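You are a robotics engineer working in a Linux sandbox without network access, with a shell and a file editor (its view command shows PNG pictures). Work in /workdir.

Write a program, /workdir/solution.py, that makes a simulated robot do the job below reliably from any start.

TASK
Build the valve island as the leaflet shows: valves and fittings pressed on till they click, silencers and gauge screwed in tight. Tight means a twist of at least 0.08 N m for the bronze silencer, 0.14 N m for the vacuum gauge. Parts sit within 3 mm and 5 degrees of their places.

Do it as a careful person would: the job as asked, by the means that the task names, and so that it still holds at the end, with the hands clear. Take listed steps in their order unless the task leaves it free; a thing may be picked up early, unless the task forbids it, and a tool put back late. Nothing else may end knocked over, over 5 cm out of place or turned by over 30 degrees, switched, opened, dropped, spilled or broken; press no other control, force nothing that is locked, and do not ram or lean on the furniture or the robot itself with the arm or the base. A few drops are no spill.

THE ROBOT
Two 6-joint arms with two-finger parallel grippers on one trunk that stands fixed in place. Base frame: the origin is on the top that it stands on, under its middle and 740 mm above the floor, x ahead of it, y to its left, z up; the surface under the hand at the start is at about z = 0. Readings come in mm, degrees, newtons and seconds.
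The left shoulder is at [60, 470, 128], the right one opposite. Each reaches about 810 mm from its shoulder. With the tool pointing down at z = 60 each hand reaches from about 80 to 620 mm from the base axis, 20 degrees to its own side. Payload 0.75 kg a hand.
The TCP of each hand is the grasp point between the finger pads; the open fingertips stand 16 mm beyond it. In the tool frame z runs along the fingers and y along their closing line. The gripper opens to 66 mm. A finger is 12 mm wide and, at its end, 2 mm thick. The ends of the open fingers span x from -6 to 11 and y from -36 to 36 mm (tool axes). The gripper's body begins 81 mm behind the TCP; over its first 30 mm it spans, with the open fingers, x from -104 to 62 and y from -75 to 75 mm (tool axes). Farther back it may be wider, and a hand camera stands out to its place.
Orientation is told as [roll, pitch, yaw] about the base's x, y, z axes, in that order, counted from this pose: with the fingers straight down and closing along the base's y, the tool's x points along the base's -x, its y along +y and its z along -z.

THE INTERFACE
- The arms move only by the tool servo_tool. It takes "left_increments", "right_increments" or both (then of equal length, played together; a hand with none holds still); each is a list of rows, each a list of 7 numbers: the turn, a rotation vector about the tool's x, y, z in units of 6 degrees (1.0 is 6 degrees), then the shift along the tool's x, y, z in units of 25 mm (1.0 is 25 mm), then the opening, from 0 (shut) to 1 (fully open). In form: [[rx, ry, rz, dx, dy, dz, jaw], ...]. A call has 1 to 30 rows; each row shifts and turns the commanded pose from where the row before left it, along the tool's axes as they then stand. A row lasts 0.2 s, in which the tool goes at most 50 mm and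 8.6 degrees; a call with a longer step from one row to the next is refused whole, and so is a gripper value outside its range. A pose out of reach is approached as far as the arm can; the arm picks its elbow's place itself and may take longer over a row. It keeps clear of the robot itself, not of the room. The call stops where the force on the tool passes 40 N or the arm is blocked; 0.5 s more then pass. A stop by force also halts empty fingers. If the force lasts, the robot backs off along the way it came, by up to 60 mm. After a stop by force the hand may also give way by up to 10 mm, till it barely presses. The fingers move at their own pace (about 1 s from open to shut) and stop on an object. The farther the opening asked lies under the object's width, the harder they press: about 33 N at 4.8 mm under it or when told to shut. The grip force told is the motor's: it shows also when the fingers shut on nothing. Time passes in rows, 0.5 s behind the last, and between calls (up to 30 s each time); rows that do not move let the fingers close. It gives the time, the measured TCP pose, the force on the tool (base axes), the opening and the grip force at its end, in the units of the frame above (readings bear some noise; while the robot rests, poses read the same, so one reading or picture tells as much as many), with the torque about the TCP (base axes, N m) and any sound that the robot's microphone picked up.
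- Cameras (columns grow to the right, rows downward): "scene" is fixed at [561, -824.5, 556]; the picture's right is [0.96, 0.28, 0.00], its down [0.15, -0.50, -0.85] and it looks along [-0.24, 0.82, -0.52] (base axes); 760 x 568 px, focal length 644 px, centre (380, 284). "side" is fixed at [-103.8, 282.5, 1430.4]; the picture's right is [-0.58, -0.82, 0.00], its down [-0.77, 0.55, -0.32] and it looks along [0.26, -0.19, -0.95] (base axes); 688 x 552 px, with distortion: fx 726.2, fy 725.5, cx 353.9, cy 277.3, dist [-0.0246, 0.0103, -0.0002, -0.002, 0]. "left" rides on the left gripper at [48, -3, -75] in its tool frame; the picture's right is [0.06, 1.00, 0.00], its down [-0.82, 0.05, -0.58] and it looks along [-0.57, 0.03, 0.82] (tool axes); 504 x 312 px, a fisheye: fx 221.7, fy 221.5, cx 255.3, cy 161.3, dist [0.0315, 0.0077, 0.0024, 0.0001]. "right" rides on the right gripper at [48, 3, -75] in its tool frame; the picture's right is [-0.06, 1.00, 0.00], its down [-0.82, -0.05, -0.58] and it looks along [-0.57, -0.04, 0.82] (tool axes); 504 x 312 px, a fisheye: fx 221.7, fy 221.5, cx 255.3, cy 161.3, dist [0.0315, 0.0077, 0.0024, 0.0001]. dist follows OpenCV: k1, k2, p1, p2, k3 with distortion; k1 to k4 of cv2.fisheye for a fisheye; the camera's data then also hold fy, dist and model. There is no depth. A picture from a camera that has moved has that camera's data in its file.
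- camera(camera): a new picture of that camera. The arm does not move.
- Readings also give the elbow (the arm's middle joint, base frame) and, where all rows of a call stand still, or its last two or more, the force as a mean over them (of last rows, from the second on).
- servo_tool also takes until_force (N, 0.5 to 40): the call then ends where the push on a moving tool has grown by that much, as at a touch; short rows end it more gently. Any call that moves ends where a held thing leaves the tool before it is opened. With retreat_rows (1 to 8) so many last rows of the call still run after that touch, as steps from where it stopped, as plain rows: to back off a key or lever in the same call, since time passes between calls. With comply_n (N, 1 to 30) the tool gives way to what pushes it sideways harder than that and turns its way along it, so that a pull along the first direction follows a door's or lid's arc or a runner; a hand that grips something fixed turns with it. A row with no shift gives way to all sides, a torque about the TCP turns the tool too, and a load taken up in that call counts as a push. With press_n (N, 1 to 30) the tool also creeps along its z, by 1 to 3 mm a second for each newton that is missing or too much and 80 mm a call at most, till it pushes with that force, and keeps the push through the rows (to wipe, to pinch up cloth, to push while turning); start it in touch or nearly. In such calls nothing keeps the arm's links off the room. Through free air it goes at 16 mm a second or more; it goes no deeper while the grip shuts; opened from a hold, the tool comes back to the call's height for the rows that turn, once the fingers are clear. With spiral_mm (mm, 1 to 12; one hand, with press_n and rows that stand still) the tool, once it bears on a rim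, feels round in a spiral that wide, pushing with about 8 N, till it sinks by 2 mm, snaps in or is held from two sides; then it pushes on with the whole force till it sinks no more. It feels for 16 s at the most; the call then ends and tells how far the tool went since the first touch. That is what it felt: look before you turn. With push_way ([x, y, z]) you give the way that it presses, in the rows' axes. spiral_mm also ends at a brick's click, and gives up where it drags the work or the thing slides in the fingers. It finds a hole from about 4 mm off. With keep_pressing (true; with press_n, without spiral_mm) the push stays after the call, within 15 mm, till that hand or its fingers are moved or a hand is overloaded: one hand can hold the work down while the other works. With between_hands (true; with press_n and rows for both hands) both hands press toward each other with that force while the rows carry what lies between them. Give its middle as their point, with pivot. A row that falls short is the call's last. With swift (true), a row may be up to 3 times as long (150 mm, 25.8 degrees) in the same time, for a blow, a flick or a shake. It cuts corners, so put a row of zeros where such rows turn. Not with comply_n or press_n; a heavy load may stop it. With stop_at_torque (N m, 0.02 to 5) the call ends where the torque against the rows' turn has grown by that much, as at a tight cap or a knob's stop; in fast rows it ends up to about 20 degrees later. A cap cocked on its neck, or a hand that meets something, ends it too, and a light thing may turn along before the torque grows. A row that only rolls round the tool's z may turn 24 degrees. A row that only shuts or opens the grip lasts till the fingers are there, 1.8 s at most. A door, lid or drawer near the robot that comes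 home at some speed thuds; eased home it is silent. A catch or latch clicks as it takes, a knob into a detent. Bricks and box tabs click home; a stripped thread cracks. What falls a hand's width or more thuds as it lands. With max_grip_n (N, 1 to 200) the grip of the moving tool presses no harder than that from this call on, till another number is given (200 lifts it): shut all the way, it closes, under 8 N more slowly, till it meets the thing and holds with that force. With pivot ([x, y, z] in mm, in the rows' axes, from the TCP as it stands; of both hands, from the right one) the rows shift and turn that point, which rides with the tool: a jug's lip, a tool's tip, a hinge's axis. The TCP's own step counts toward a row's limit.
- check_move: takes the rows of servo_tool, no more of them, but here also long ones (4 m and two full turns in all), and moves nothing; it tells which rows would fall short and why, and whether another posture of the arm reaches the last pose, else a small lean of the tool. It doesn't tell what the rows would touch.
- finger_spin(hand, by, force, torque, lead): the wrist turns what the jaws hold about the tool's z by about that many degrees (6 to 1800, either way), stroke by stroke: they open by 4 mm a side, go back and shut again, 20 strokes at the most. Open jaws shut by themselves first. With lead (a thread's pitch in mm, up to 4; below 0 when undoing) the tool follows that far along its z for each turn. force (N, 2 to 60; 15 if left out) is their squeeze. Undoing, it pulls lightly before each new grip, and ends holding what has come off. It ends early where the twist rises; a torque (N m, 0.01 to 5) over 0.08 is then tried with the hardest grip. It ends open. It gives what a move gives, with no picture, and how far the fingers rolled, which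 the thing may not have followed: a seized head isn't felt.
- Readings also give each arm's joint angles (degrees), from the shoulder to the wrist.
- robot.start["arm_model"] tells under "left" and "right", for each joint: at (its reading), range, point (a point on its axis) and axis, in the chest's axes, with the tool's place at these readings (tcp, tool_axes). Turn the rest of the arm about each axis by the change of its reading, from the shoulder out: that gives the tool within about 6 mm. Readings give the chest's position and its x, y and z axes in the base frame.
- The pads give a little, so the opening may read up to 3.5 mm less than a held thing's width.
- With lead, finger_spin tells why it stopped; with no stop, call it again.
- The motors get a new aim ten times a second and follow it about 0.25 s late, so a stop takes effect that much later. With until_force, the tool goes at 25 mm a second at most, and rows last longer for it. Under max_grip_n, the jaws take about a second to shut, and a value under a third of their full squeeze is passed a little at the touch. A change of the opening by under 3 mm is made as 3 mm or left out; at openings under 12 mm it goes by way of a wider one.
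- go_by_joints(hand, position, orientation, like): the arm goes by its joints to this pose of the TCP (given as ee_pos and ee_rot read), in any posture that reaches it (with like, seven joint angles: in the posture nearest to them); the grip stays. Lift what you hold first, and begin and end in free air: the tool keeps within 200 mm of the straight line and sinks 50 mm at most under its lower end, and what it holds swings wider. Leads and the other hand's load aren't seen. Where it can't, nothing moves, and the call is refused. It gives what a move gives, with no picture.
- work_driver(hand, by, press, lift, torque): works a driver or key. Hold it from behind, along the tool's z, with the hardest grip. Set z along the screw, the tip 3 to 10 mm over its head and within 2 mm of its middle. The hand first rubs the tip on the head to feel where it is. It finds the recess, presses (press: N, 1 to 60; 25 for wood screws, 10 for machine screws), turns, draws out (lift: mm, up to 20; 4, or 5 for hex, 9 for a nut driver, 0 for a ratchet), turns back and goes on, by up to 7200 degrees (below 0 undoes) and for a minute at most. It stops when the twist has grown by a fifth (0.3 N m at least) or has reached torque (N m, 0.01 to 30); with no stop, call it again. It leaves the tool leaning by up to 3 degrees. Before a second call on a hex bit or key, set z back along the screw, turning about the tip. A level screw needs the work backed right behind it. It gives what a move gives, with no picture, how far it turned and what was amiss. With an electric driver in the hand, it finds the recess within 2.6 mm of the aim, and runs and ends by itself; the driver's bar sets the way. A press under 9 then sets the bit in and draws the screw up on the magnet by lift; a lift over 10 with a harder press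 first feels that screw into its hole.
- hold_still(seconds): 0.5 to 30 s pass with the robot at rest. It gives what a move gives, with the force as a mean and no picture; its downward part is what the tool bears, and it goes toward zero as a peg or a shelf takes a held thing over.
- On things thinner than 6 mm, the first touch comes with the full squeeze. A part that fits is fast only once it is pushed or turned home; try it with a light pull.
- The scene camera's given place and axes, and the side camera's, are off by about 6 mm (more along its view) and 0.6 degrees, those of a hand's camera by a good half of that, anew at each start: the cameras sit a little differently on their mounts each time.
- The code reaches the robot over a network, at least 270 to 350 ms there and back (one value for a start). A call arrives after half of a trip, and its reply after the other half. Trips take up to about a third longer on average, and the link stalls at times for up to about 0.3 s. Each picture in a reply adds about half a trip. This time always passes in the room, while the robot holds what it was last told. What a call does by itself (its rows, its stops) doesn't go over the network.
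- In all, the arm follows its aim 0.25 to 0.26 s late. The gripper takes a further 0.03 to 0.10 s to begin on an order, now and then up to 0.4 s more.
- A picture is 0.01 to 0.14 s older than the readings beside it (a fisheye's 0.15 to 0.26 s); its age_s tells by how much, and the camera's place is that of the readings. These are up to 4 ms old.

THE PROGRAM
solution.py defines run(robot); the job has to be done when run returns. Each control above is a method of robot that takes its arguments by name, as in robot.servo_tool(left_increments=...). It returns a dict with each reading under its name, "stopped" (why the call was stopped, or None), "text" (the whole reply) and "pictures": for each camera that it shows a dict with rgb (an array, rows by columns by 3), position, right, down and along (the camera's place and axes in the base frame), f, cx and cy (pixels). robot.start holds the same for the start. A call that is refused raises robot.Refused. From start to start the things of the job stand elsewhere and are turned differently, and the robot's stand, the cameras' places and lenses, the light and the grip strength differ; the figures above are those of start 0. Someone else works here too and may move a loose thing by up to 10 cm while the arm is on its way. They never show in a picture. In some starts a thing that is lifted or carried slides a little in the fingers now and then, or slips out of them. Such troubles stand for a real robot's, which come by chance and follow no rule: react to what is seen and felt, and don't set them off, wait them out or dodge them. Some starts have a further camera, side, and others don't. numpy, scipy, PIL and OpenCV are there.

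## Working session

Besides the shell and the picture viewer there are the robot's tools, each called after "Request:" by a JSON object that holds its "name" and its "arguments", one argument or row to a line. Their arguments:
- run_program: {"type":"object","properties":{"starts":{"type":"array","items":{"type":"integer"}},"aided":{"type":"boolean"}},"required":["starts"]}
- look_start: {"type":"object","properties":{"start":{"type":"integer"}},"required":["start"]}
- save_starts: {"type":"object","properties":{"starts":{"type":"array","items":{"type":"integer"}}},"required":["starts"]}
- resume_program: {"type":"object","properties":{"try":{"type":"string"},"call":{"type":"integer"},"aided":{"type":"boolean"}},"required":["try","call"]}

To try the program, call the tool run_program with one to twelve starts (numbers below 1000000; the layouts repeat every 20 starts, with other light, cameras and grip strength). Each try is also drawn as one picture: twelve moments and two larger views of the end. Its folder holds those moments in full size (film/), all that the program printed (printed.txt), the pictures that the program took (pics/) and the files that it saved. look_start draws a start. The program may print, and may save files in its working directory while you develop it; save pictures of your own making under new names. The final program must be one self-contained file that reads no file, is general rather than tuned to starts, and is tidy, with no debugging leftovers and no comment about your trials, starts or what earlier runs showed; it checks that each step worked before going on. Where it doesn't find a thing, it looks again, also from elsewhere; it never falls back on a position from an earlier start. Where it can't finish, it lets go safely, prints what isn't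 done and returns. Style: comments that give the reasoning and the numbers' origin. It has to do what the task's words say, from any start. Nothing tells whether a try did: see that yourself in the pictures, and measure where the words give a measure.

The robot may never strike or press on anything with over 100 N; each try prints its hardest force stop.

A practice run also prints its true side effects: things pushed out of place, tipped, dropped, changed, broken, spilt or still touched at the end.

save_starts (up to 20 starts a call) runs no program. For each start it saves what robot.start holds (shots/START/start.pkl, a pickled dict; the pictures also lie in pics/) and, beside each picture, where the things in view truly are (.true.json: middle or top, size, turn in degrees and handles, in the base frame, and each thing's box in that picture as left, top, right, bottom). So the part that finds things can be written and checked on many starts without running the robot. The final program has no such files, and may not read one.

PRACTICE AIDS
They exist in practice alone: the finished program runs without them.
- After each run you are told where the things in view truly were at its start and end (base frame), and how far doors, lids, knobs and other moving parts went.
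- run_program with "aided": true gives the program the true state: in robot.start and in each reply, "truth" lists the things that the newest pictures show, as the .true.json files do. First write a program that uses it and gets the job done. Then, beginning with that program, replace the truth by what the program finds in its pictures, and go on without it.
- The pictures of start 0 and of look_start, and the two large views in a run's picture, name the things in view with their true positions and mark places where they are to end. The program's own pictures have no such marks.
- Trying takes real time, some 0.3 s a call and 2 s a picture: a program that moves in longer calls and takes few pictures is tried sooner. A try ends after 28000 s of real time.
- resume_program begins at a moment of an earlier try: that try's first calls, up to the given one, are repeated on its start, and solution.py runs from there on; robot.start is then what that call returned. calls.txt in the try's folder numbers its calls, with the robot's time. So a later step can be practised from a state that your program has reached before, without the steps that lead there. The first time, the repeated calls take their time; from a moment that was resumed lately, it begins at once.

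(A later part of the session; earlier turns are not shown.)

```bash
cd /workdir && cat runs/010_start0/printed.txt | cut -c1-220 | grep -v '^ *$'
```

```text
    examine push-in fitting 0.67 [265.75 303.73  16.76] [-0.74  0.67 -0.02]
  plan push-in fitting 10.5 True left 16 28 28 [41.19 50.  ] [  13.52   13.83  125.37   34.18   74.58 -150.09] [ 64.88  51.81  55.26 -37.68 107.42 -54.37] 17.7
    hover 0.82 [ 0.45  0.01  0.12 -1.31  0.84 -0.04]
      funnel [-0.66 -1.44 11.29]      funnel [-0.76 -1.62  8.24]      funnel [-1.34 -1.29  4.57]      funnel [-1.02 -0.61  0.93] -> [-0.87 -0.19  0.45] [-0.17  0.07 -0.21]
    down [0.82 1.24 0.35] [267.63 306.44  13.72] [ 1.5 -0.8  0.8]
    shut 14.3 32.7 [ 0.36  1.1  -0.65]
    in hand 0.82 [-1.05 -0.01  0.39 -0.25  0.21 -0.25] 14.3
    in hand 0.88 [ 0.07  0.02  0.12 -0.06 -0.39 -0.07] 14.3
    block 0.79 [ 0.21 -0.19 -0.04 -0.04  0.06 -0.04]
      funnel [1.16 1.13 8.96]      funnel [1.22 0.55 8.19]      funnel [0.82 1.17 4.53]      funnel [0.81 0.85 3.53] -> [ 0.23  0.34 -1.12] [-0.14 -0.42  0.17]
    insert 6 [-0.26  0.44  5.75] [ 2.6 -1.6  1.2] [0.09, -0.01, 0.02]
    insert 3.0 [-0.01  0.29  1.51] [0.6 0.8 0.6] [0.07, -0.02, 0.03]
    insert 0.0 [-0.03  0.21  1.1 ] [-0.3  0.   4.4] [0.1, 0.03, 0.06]
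   press 3 True [-0.16 -0.03  1.2 ] [-0.5 -1.3  7.5] [0.07, 0.04, 0.04]
   press 6 True [ 0.05 -0.2   1.16] [-2.5  2.3 10.6] [-0.03, -0.01, -0.06]
   press 9 True [ 0.12 -0.15  0.97] [ 0.9 -0.9 12.5] [0.09, -0.07, -0.05]
   press 12 True [ 0.08 -0.2   0.42] [-0.4 -2.7 19.2] [0.16, -0.08, 0.06]
   press 15 True [ 0.17 -0.33 -0.16] [ 0.8 -5.6 20.9] [0.2, -0.03, 0.09]
   press 18 True [ 0.28 -0.42 -0.27] [-0.4 -0.4 22.4] [0.17, -0.08, 0.02]
   press 21 True [ 0.25 -0.12 -1.22] [ 0.3 -2.9 25.9] [0.18, -0.11, 0.02]
      reply None ['heard: snap']
    in hand 0.83 [ 0.64 -0.03 -0.25  0.11 -0.2   0.2 ] 14.6
    examine push-in fitting 0.76 [368.62 105.94  41.09] [ 0. -0.  1.]
  RESULT push-in fitting [-0.45  0.4   0.34 -0.1  -0.09 -5.33] 48
    examine push-in fitting 0.68 [489.45 253.36  15.81] [-0.82 -0.57 -0.02]
  plan push-in fitting 15.3 False left 16 28 28 [ 9.03 10.  ] [28.16 28.32 89.23 -6.1  58.23 42.51] [72.4  32.08 84.39 -7.03 58.8  44.26] 93.2
    hover 0.58 [-0.07  0.05 -0.01  0.16  0.08  0.1 ]
      funnel [ 1.32  3.27 11.95]      funnel [1.19 1.58 7.34]      funnel [0.53 1.   4.67]      funnel [0.85 1.   1.37] -> [-0.95 -0.79 -0.48] [0.03 0.09 0.29]
    down [-0.63 -1.26  0.67] [493.55 253.23  12.49] [ 1.6 -1.1  1.6]
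    shut 14.6 33.0 [-0.29 -0.21 -0.37]
    in hand 0.72 [-0.43  0.01 -0.43 -0.03  0.55 -0.07] 14.6
    in hand 0.61 [-0.04  0.03  0.3  -0.    0.34  0.02] 14.6
    set 0.0746567664706399 [0.  0.  5.7]
    examine push-in fitting 0.73 [227.79  -2.07   8.43] [-0.79 -0.62 -0.  ]
  plan push-in fitting 10.2 True right 16 28 28 [40.13 50.  ] [  53.86   38.47   82.09   44.51   72.15 -112.26] [ 73.4   48.31  61.87 -50.94  76.3  -73.68] 142.7
    hover 0.83 [-0.28 -0.01 -0.09  0.06 -0.5   0.36]
      funnel [-2.84 -0.05 10.92]      funnel [-2.57 -0.94  6.25]      funnel [-2.45 -1.62  1.92]      funnel [-0.12  1.43  1.83] -> [1.26 1.31 1.85] [-0.32  0.18  0.31]
    down [2.   1.67 3.98] [231.29  -1.01   9.63] [0.7 0.8 1.1]
    shut 14.6 33.0 [1.26 1.85 2.73]
    in hand 0.68 [ 2.08 -0.02  1.14 -0.13  1.84 -0.12] 14.6
    in hand 0.85 [-0.31 -0.04  0.7  -0.21 -2.29 -0.18] 14.6
    block 0.82 [-0.12 -0.1   0.16  0.03 -0.02  0.01]
      funnel [ 1.81 -2.27 10.19]      funnel [ 0.79 -2.43  5.69]      funnel [ 0.21 -1.81  3.03]      funnel [0.72 0.55 1.42] -> [-0.15  1.26  1.52] [-0.27 -0.2  -0.42]
    insert 6 [-1.17  1.35 10.02] [-3.2 -4.   3.4] [-0.1, 0.06, -0.11]
    insert 3.0 [-1.25  1.5   9.92] [-2.7 -2.   6.2] [-0.17, 0.0, -0.15]
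    insert 0.0 [-1.12  1.49  9.88] [-5.7 -6.   8.3] [-0.21, 0.01, -0.1]
   press 3 True [-0.65  1.99  9.86] [-5.7 -6.9 13. ] [-0.16, -0.08, -0.03]
   press 6 True [-0.63  2.    9.79] [-3.6 -4.1 16. ] [-0.28, -0.1, -0.23]
   press 9 True [-0.37  2.    9.49] [-4.7 -7.4 16.7] [-0.2, -0.14, -0.14]
   press 12 True [0.77 1.87 8.15] [-4.9 -7.8 17.6] [-0.15, -0.11, -0.09]
   press 15 True [0.79 0.84 0.26] [-3.1 -2.1 17.1] [-0.13, -0.25, -0.1]
   press 18 True [ 0.59  0.26 -0.78] [-2.4 -2.1 20.2] [-0.07, -0.29, -0.11]
      reply None ['heard: snap']
    in hand 0.94 [ 0.59  0.02 -0.82  0.25 -2.06  0.27] 14.6
    examine push-in fitting 0.71 [371.25  18.07  41.18] [-0.01 -0.    1.  ]
  RESULT push-in fitting [-0.59 -0.48  0.43 -0.01  0.32  2.25] 117
    examine bronze silencer 0.74 [ 309.42 -171.27   18.38] [-0.46  0.89 -0.01]
  plan bronze silencer 9.7 True left 19 31 31 [40.5 50. ] [ 60.69  54.45  49.65  34.45  49.57 -57.97] [ 28.32  45.26  65.21  36.24 108.09  41.84] 217.9
    hover 0.39 [-0.04 -0.06  0.04 -0.25  0.07 -0.36]
      funnel [1.02 2.27 5.43]      funnel [0.76 2.32 5.81]      funnel [0.98 0.47 5.12]      funnel [0.89 0.41 3.64] -> [ 0.68 -0.95  2.37] [ 0.34  0.36 -0.06]
    down [ 0.67 -1.58  2.15] [ 311.14 -166.84   16.68] [ 1.5 -1.9  1. ]
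    shut 18.6 33.0 [ 0.39 -1.62 -0.19]
    in hand 0.62 [ 0.61 -0.15  0.06 -0.28  0.69  0.08] 18.6
      track wide 0.59 0.71 21.45519470666136
    in hand 0.71 [  4.07   0.95   9.91   5.72  21.25 -14.82] 18.6
    block 0.8 [-0.74  0.4  -0.28 -0.06  0.19 -0.03]
      funnel [-0.78 -1.2   9.85]      funnel [-1.27 -0.97  7.63]      funnel [-1.06 -1.05  4.39]      funnel [ 0.04 -0.68  2.15] -> [-0.05  0.18 -0.03] [-0.22 -0.14  0.33]
    insert 4 [-0.92  0.09  4.57] [ 1.8 -0.3  0.8] [0.0, 0.06, -0.05]
    insert 3.0 [-0.76  0.2   3.83] [ 0.5 -0.7  1.6] [0.0, 0.09, 0.06]
    insert 0.0 [-0.95  0.62  0.17] [ 1.2 -0.1  0.7] [0.02, 0.08, -0.03]
    examine bronze silencer 0.65 [358.87 158.01  45.55] [ 0.55  0.83 -0.02]
  RESULT bronze silencer [  2.65  -0.56  10.89  89.01 -25.16  27.32] 154
    examine vacuum gauge 0.72 [ 537.93 -375.2    19.03] [-0.67 -0.75 -0.  ]
  plan vacuum gauge 15.2 False right 42 54 54 [10.28 10.  ] [ 9.73 43.2  62.34  3.4  86.19 12.33] [64.13 39.23 69.22 10.89 77.66 64.42] 305.8
    hover 0.66 [ 0.04 -0.07  0.02 -0.18  0.06 -0.54]
      funnel [ 0.98 -5.   12.16]      funnel [ 1.03 -2.06  8.77]      funnel [-0.07 -0.36  3.78]      funnel [ 0.18 -0.52  2.07] -> [ 0.21  0.38 -0.59] [ 0.2  -0.01 -0.22]
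    down [-1.1   0.27  1.33] [ 546.67 -375.04   14.36] [1.1 1.4 2.5]
    shut 40.2 33.1 [-1.22  0.13  0.03]
    in hand 0.73 [-1.19 -0.04  0.54 -0.1   2.1  -0.04] 40.2
    in hand 0.68 [-0.04 -0.02  0.01 -0.17 -0.21  0.19] 40.2
    set 2.654838809257896 [ 0.1 -1.1  1.1]
    examine vacuum gauge 0.67 [238.2    4.89  20.94] [-0.66 -0.75 -0.02]
  plan vacuum gauge 10.5 True left 42 54 54 [41.39 50.  ] [  54.46   53.71   51.21   34.51  102.32 -129.35] [  68.79   48.43   59.26  -51.71   55.76 -100.31] 359.4
    hover 0.89 [-0.02  0.18  0.01 -0.12 -0.26  1.13]
      funnel [-1.72 -0.94  9.59]      funnel [-1.81 -0.41  8.28]      funnel [-1.18 -0.66  3.53]      funnel [-0.94 -0.35  1.31] -> [0.1  0.3  0.65] [ 0.16  0.15 -0.08]
    down [ 1.26 -0.58  1.67] [246.39   4.62  17.75] [ 1.1 -1.3  1.9]
    shut 40.2 32.2 [1.04 0.11 0.16]
    in hand 0.92 [-0.34  0.05  0.71 -0.03 -0.09 -0.18] 40.2
    in hand 0.94 [ 0.22 -0.09  0.1   0.28  0.56  0.52] 40.2
    block 0.83 [-0.44 -1.04 -0.09 -0.02 -0.05  0.06]
      funnel [2.57 1.16 8.93]      funnel [1.51 0.94 7.21]      funnel [0.35 0.65 4.18]      funnel [-0.91  0.32 -0.01] -> [-0.99  0.22 -0.36] [ 0.14 -0.49  0.17]
    insert 4 [-0.23 -0.12  4.18] [-0.1  2.5  0.4] [0.06, 0.01, 0.08]
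    insert 3.0 [-0.51  0.04  3.47] [-2.3  2.6  4.4] [0.03, 0.28, 0.04]
    insert 0.0 [-0.25  0.09  3.32] [-2.9  4.7  6.7] [0.08, 0.27, 0.1]
    examine vacuum gauge 0.76 [411.58 -81.69  51.48] [ 0.   -0.02  1.  ]
  RESULT vacuum gauge [ 0.8  -0.41  3.38 -1.   -0.26  0.32] 216
```

```bash
cd /workdir && ls -la src dev && wc -l src/*.py && cat build.sh
```

```text
dev:
total 156
drwxr-xr-x 2 agent agent  4096 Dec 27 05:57 .
drwxr-xr-x 9 agent agent  4096 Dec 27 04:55 ..
-rw-r--r-- 1 agent agent  1209 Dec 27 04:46 ba.py
-rw-r--r-- 1 agent agent  1286 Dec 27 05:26 cal.py
-rw-r--r-- 1 agent agent  1123 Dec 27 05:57 cal2.py
-rw-r--r-- 1 agent agent  1423 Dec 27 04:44 cam0.py
-rw-r--r-- 1 agent agent  2426 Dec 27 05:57 common.py
-rw-r--r-- 1 agent agent  1447 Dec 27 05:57 dbg.py
-rw-r--r-- 1 agent agent  1487 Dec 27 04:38 e1.py
-rw-r--r-- 1 agent agent  2667 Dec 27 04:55 e2.py
-rw-r--r-- 1 agent agent  1989 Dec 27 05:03 e3.py
-rw-r--r-- 1 agent agent   893 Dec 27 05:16 e4.py
-rw-r--r-- 1 agent agent  2119 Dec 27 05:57 e5.py
-rw-r--r-- 1 agent agent  1379 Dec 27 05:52 e6.py
-rw-r--r-- 1 agent agent  6561 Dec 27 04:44 fit0.py
-rw-r--r-- 1 agent agent  1535 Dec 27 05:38 geo.py
-rw-r--r-- 1 agent agent  5046 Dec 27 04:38 kin0.py
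-rw-r--r-- 1 agent agent 68405 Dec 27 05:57 lib.py
-rw-r--r-- 1 agent agent  1421 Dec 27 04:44 man0.py
-rw-r--r-- 1 agent agent   667 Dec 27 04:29 mont.py
-rw-r--r-- 1 agent agent  1654 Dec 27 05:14 off.py

src:
total 92
drwxr-xr-x 2 agent agent  4096 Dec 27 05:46 .
drwxr-xr-x 9 agent agent  4096 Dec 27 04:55 ..
-rw-r--r-- 1 agent agent  1868 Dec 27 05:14 a_head.py
-rw-r--r-- 1 agent agent 12449 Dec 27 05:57 b_arm.py
-rw-r--r-- 1 agent agent 10599 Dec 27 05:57 c_model.py
-rw-r--r-- 1 agent agent 13519 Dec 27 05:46 d_view.py
-rw-r--r-- 1 agent agent  6931 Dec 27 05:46 e_room.py
-rw-r--r-- 1 agent agent  6231 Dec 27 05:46 f_find.py
-rw-r--r-- 1 agent agent  4082 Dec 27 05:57 g_kind.py
-rw-r--r-- 1 agent agent  4641 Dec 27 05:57 h_plan.py
-rw-r--r-- 1 agent agent  8085 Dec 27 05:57 i_job.py
   81 src/a_head.py
  233 src/b_arm.py
  174 src/c_model.py
  241 src/d_view.py
  117 src/e_room.py
  114 src/f_find.py
   64 src/g_kind.py
   94 src/h_plan.py
  155 src/i_job.py
 1273 total
#!/bin/bash
# usage: build.sh [dev files...]   (without dev files the lines marked #DBG are left out)
cd /workdir; cat src/*.py > dev/lib.py
if [ $# -gt 0 ]; then cat src/*.py "$@" > solution.py; else cat src/*.py | grep -v '#DBG' > solution.py; fi
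python3 -c "import ast;ast.parse(open('solution.py').read())"
```

```bash
cd /workdir && cat src/a_head.py src/b_arm.py
```

```text
"""Builds the valve island with two arms."""
import cv2
import numpy as np
from scipy.optimize import least_squares
from scipy.spatial import ConvexHull
from scipy.spatial.transform import Rotation

cv2.setNumThreads(1)


class Trouble(Exception):
    """A step did not work out; the caller looks again and plans anew."""


# ---------------------------------------------------------------- poses (4 x 4, mm and degrees)

def shift(x=0.0, y=0.0, z=0.0):
    pose = np.eye(4)
    pose[:3, 3] = x, y, z
    return pose


def _turn(i, j, degrees):
    c, s = np.cos(np.radians(degrees)), np.sin(np.radians(degrees))
    pose = np.eye(4)
    pose[i, i], pose[i, j], pose[j, i], pose[j, j] = c, -s, s, c
    return pose


def rot_x(degrees):
    return _turn(1, 2, degrees)


def rot_y(degrees):
    return _turn(2, 0, degrees)


def rot_z(degrees):
    return _turn(0, 1, degrees)


def make_pose(axes, place):
    pose = np.eye(4)
    pose[:3, :3], pose[:3, 3] = axes, place
    return pose


def inverse(pose):
    return make_pose(pose[:3, :3].T, -pose[:3, :3].T @ pose[:3, 3])


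def apply(pose, points):
    return np.asarray(points, float) @ pose[:3, :3].T + pose[:3, 3]


def from_vector(six):
    """Pose from a shift and a rotation vector."""
    return make_pose(Rotation.from_rotvec(six[3:], degrees=True).as_matrix(), six[:3])


def to_vector(pose):
    return np.r_[pose[:3, 3], Rotation.from_matrix(pose[:3, :3]).as_rotvec(degrees=True)]


def between(a, b, share):
    return a @ from_vector(to_vector(inverse(a) @ b) * share)


def wrap(degrees):
    return (degrees + 180) % 360 - 180


def heading(vector):
    return np.degrees(np.arctan2(vector[1], vector[0]))


def unit(vector):
    return vector / (np.linalg.norm(vector, axis=-1, keepdims=True) + 1e-12)


FINGERS_DOWN = rot_y(180)       # the tool's pose that the readings' angles are counted from


# ---------------------------------------------------------------- the arms

# Link lengths and joint ranges as robot.start["arm_model"] gives them. Its third joint is fixed and left out.
UPPER_ARM = np.array([59.55, 0.0, 300.0])
FOREARM, WRIST_TO_TCP = 300.0, 199.7
JOINT_LOW = np.array([-175.0, -104, 2, -175, -105, -175])
JOINT_HIGH = np.array([175.0, 70, 178, 175, 126, 175])
SIGN = {"left": -1, "right": 1}         # the left arm counts its waist and its two rolls the other way round
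FULL_GAP = 66.0
FINGERTIP = np.array([3.4, 0.0, 15.3])      # in the tool's frame: the tips lie a little to the camera's side of the TCP


def shoulder_of(side):
    return np.array([60.0, -470.0 * SIGN[side], 128.0])


def links(side, q):
    """The frames of the upper arm (at the shoulder), the forearm (at the elbow), the wrist and the tool."""
    s = SIGN[side]
    upper = shift(*shoulder_of(side)) @ rot_z(s * q[0]) @ rot_y(q[1])
    fore = upper @ shift(*UPPER_ARM) @ rot_y(q[2])
    wrist = fore @ shift(z=FOREARM) @ rot_z(s * q[3])
    return upper, fore, wrist, wrist @ rot_y(q[4]) @ rot_z(s * q[5]) @ shift(z=WRIST_TO_TCP)


def forward(side, q):
    return links(side, q)[3]


def jacobian(side, q):
    """Columns: the TCP's shift (mm) and the tool's turn (degrees) for a degree of each joint."""
    upper, fore, wrist, tool = links(side, q)
    s = SIGN[side]
    axes = np.array([[0, 0, s], upper[:3, 1], fore[:3, 1], s * wrist[:3, 2], wrist[:3, 1], s * tool[:3, 2]])
    points = np.array([f[:3, 3] for f in (upper, upper, fore, wrist, wrist, wrist)])
    return np.vstack([np.radians(np.cross(axes, tool[:3, 3] - points)).T, axes.T])


def backward(side, tools):
    """Joint angles (elbow up, wrist not flipped) for one tool pose or a stack of them; NaN where out of reach."""
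    s = SIGN[side]
    wrist = tools[..., :3, 3] - WRIST_TO_TCP * tools[..., :3, 2] - shoulder_of(side)
    waist = np.arctan2(wrist[..., 1], wrist[..., 0])
    upper, crook = np.linalg.norm(UPPER_ARM), np.arctan2(UPPER_ARM[0], UPPER_ARM[2])
    cos_bend = ((wrist ** 2).sum(-1) - upper ** 2 - FOREARM ** 2) / (2 * upper * FOREARM)
    bend = np.arccos(np.where(np.abs(cos_bend) < 1, cos_bend, np.nan))
    lean = (np.arctan2(np.hypot(wrist[..., 0], wrist[..., 1]), wrist[..., 2])
            - np.arctan2(FOREARM * np.sin(bend), upper + FOREARM * cos_bend))
    cw, sw, cp, sp = np.cos(waist), np.sin(waist), np.cos(lean + bend), np.sin(lean + bend)
    fore = np.stack([np.stack(row, -1) for row in
                     ((cw * cp, sw * cp, -sp), (-sw, cw, 0 * cw), (cw * sp, sw * sp, cp))], -2)
    m = fore @ tools[..., :3, :3]
    return np.degrees(np.stack([s * waist, lean - crook, bend + crook, s * np.arctan2(m[..., 1, 2], m[..., 0, 2]),
                                np.arccos(np.clip(m[..., 2, 2], -1, 1)),
                                s * np.arctan2(m[..., 2, 1], -m[..., 2, 0])], -1))


class Arm:
    """One arm. It keeps three things apart: the command, the motors' readings and the true joint angles.

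    The true angles are the readings plus six offsets, which calibrate() finds. The readings trail the command by
    the sag and the friction of each joint; moves add that trail to the command beforehand.
    """

    def __init__(self, robot, side):
        self.robot, self.side = robot, side
        self.offset = np.zeros(6)
        self.take(robot.start)
        self.jaw = min(1.0, (self.gap + 0.5) / FULL_GAP)
        self.command = self.q.copy()
        self.way = np.zeros(6)                  # the way each joint went last
        picture = robot.start["pictures"][side]
        axes = Rotation.from_matrix(np.array([picture["right"], picture["down"], picture["along"]]).T).as_matrix()
        self.told_mount = inverse(self.tool) @ make_pose(axes, picture["position"])
        self.mount = self.finger_mount = self.told_mount        # the camera in the tool's frame

    def take(self, reply):
        """Notes a reply's readings. The joint angles come rounded to 0.1 degrees, so the pose refines them."""
        self.reply = reply
        rough = np.delete(reply[self.side + "_joint angles"], 2)
        turn = Rotation.from_euler("xyz", reply[self.side + "_ee_rot"], degrees=True).as_matrix()
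        tool = forward(self.side, rough)
        miss = np.r_[reply[self.side + "_ee_pos"] - tool[:3, 3],
                     Rotation.from_matrix(turn @ FINGERS_DOWN[:3, :3] @ tool[:3, :3].T).as_rotvec(degrees=True)]
        weight = np.array([1, 1, 1, 3, 3, 3.0])
        rows = np.vstack([jacobian(self.side, rough) * weight[:, None], 3 * np.eye(6)])
        self.q = rough + np.linalg.lstsq(rows, np.r_[miss * weight, np.zeros(6)], rcond=None)[0]
        self.gap = reply[self.side + "_finger_gap"]
        self.force = np.array(reply[self.side + "_contact_force"])

    @property
    def tool(self):
        return forward(self.side, self.q + self.offset)

    def joints_for(self, tools):
        return backward(self.side, tools) - self.offset

    def trail(self, q, way):
        """Reading minus command for joints that come to rest after going the given ways (+1, -1).

        The numbers are a fit to a hundred free moves. Only the shoulder's depend on the posture, by the torque
        (N m) with which the arm's weight loads it.
        """
        upper, fore, wrist, tool = links(self.side, q)
        out = unit(np.cross(upper[:3, 1], [0, 0, 1.0]))
        elbow, hand, tcp = ((f[:3, 3] - upper[:3, 3]) @ out / 1000 for f in (fore, wrist, tool))
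        load = 9.81 * (0.78 * elbow + 0.92 * hand + 0.36 * tcp)
        rising = np.array([-0.17, -0.25 + 0.07 * load, -0.2, -0.25, -0.25, -0.28])
        falling = np.array([0.17, 0.8 + 0.215 * load, 1.05, 0.25, 0.35, 0.28])
        return np.where(way > 0, rising, np.where(way < 0, falling, (rising + falling) / 2))

    def call(self, control, **arguments):
        self.take(getattr(self.robot, control)(**arguments))
        return self.reply

    def play(self, commands, rest=0, **options):
        """Sends joint commands as rows, one or more to each, and tells whether all of them were carried out."""
        rows, q = [], self.command
        for goal in commands:
            parts = 1
            while True:
                tools = [forward(self.side, q + (goal - q) * i / parts) for i in range(parts + 1)]
                steps = np.array([to_vector(inverse(a) @ b) for a, b in zip(tools, tools[1:])])
                # A row may go 50 mm and 8.6 degrees.
                if np.linalg.norm(steps[:, :3], axis=1).max() < 48 and np.linalg.norm(steps[:, 3:], axis=1).max() < 8.4:
                    break
                parts += 1
            rows += [[*(step[3:] / 6), *(step[:3] / 25), self.jaw] for step in steps]
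            q = goal
        rows += [[0, 0, 0, 0, 0, 0, self.jaw]] * rest
        self.command = q
        for first in range(0, len(rows), 30):
            chunk = [[float(v) for v in row] for row in rows[first:first + 30]]
            reply = self.call("servo_tool", **{self.side + "_increments": chunk}, **options)
            if reply["stopped"] or "out of reach" in reply["text"]:
                self.lose_track()
                return False
        return True

    def lose_track(self):
        """After a stop the robot has set the command anew, near to where the arm stands."""
        self.command, self.way = self.q.copy(), np.zeros(6)

    def follow(self, path, rest=0, **options):
        """Takes the readings along a path of joint angles, a row to each."""
        commands, q, way = [], self.q, self.way.copy()
        held = self.q - self.command
        for goal in path:
            going = np.abs(goal - q) > 0.02
            turned = going & (np.sign(goal - q) != way)
            way = np.where(going, np.sign(goal - q), way)
            held = np.where(going, self.trail(goal, way), held)
            if not commands and turned.any() and len(path) > 1:
                commands.append(q - held)       # takes up the friction first, so that all joints set off together
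            commands.append(goal - held)
            q = goal
        start, done = self.q, self.play(commands, rest, **options)
        if done:
            self.way = way
        return done

    def glide(self, tool, step=6.0, **options):
        """Takes the tool to a pose in a straight line, by step mm a row."""
        start = self.tool
        gap = to_vector(inverse(start) @ tool)
        count = int(np.ceil(max(np.linalg.norm(gap[:3]) / step, np.linalg.norm(gap[3:]) / min(step, 6.0), 1)))
        path = self.joints_for(np.array([between(start, tool, (i + 1) / count) for i in range(count)]))
        if not np.isfinite(path).all() or np.abs(np.diff(np.vstack([self.q, path]), axis=0)).max() > 40:
            raise Trouble("a straight move is out of reach")
        return self.follow(path, **options)

    def swing(self, goals, **options):
        """Goes through the given joint angles, straight in joint space, at up to 40 mm and 7.5 degrees a row."""
        path, q = [], self.q
        for goal in goals:
            tools = [forward(self.side, q + (goal - q) * i / 8) for i in range(9)]
            steps = np.array([to_vector(inverse(a) @ b) for a, b in zip(tools, tools[1:])])
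            count = int(np.ceil(8 * max(np.linalg.norm(steps[:, :3], axis=1).max() / 40,
                                        np.linalg.norm(steps[:, 3:], axis=1).max() / 7.5, 0.1)))
            path += [q + (goal - q) * (i + 1) / count for i in range(count)]
            q = goal
        return self.follow(path, **options)

    def nudge(self, step, force=0.0, rest=0):
        """Shifts the command by step (mm, base frame) at 3 mm a row, and has it push down with force newtons more.

        The joints are springs. Just lowering the command would push sideways too, so each joint is wound up by the
        torque that the push needs of it. Their stiffness (N m a radian) was measured against the bench.
        """
        slopes = jacobian(self.side, self.q + self.offset)
        turn = np.linalg.solve(slopes, np.r_[step, 0, 0, 0])
        self.way = np.where(np.abs(turn) > 0.02, np.sign(turn), self.way)
        turn += np.degrees(-force * np.degrees(slopes[2]) / 1000 / [230, 230, 230, 120, 120, 120])
        rows = int(max(np.linalg.norm(step) / 3, abs(force) / 4)) + 1
        return self.play([self.command + turn * (i + 1) / rows for i in range(rows)], rest)

    def funnel(self, tool, way, point=FINGERTIP, length=12.0):
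        """Brings a point of the tool exactly to its place, coming along way from about length mm off.

        A joint that turns back must first cross its friction, which makes corrections on the spot futile. So the hand
        comes in by ever smaller steps, each aimed anew, on a slant that keeps the waist turning one way.
        """
        goal = apply(tool, point)
        across = unit(np.cross([0, 0, 1.0], goal - shoulder_of(self.side))) * SIGN[self.side] * (self.way[0] or 1)
        slant = -way * length - across * length / 4
        tools = np.array([shift(*slant * share) @ tool for share in (1.4, 1.4, 1.2, 1.0)])
        if not np.isfinite(self.joints_for(tools)).all() or not self.follow(self.joints_for(tools)):
            raise Trouble("the arm can't come near")
        for share in (0.65, 0.35, 0.15, 0.0):
            print("      funnel", apply(self.tool, point) - goal, end="")  #DBG
            if not self.nudge(goal + slant * share - apply(self.tool, point)):
                raise Trouble("the arm was stopped")
        print(" ->", apply(self.tool, point) - goal, to_vector(inverse(tool) @ self.tool)[3:])  #DBG
        return apply(self.tool, point) - goal

    def set_gap(self, gap, rows=1, **options):
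        self.jaw = float(np.clip(gap / FULL_GAP, 0, 1))
        self.play([], rows, **options)

    def resync(self):
        """Sets the command to a known pose without moving the arm much; contact calls leave it unknown."""
        goal = self.q - self.trail(self.q, 0.5 * self.way)
        tool = forward(self.side, goal)
        angles = Rotation.from_matrix((tool @ FINGERS_DOWN)[:3, :3]).as_euler("xyz", degrees=True)
        self.call("go_by_joints", hand=self.side, position=tool[:3, 3].tolist(), orientation=angles.tolist(),
                  like=np.insert(goal, 2, 0).tolist())
        self.command = goal

    def look(self):
        picture = self.robot.camera(camera=self.side)["pictures"][self.side]
        return View(picture, self)
```

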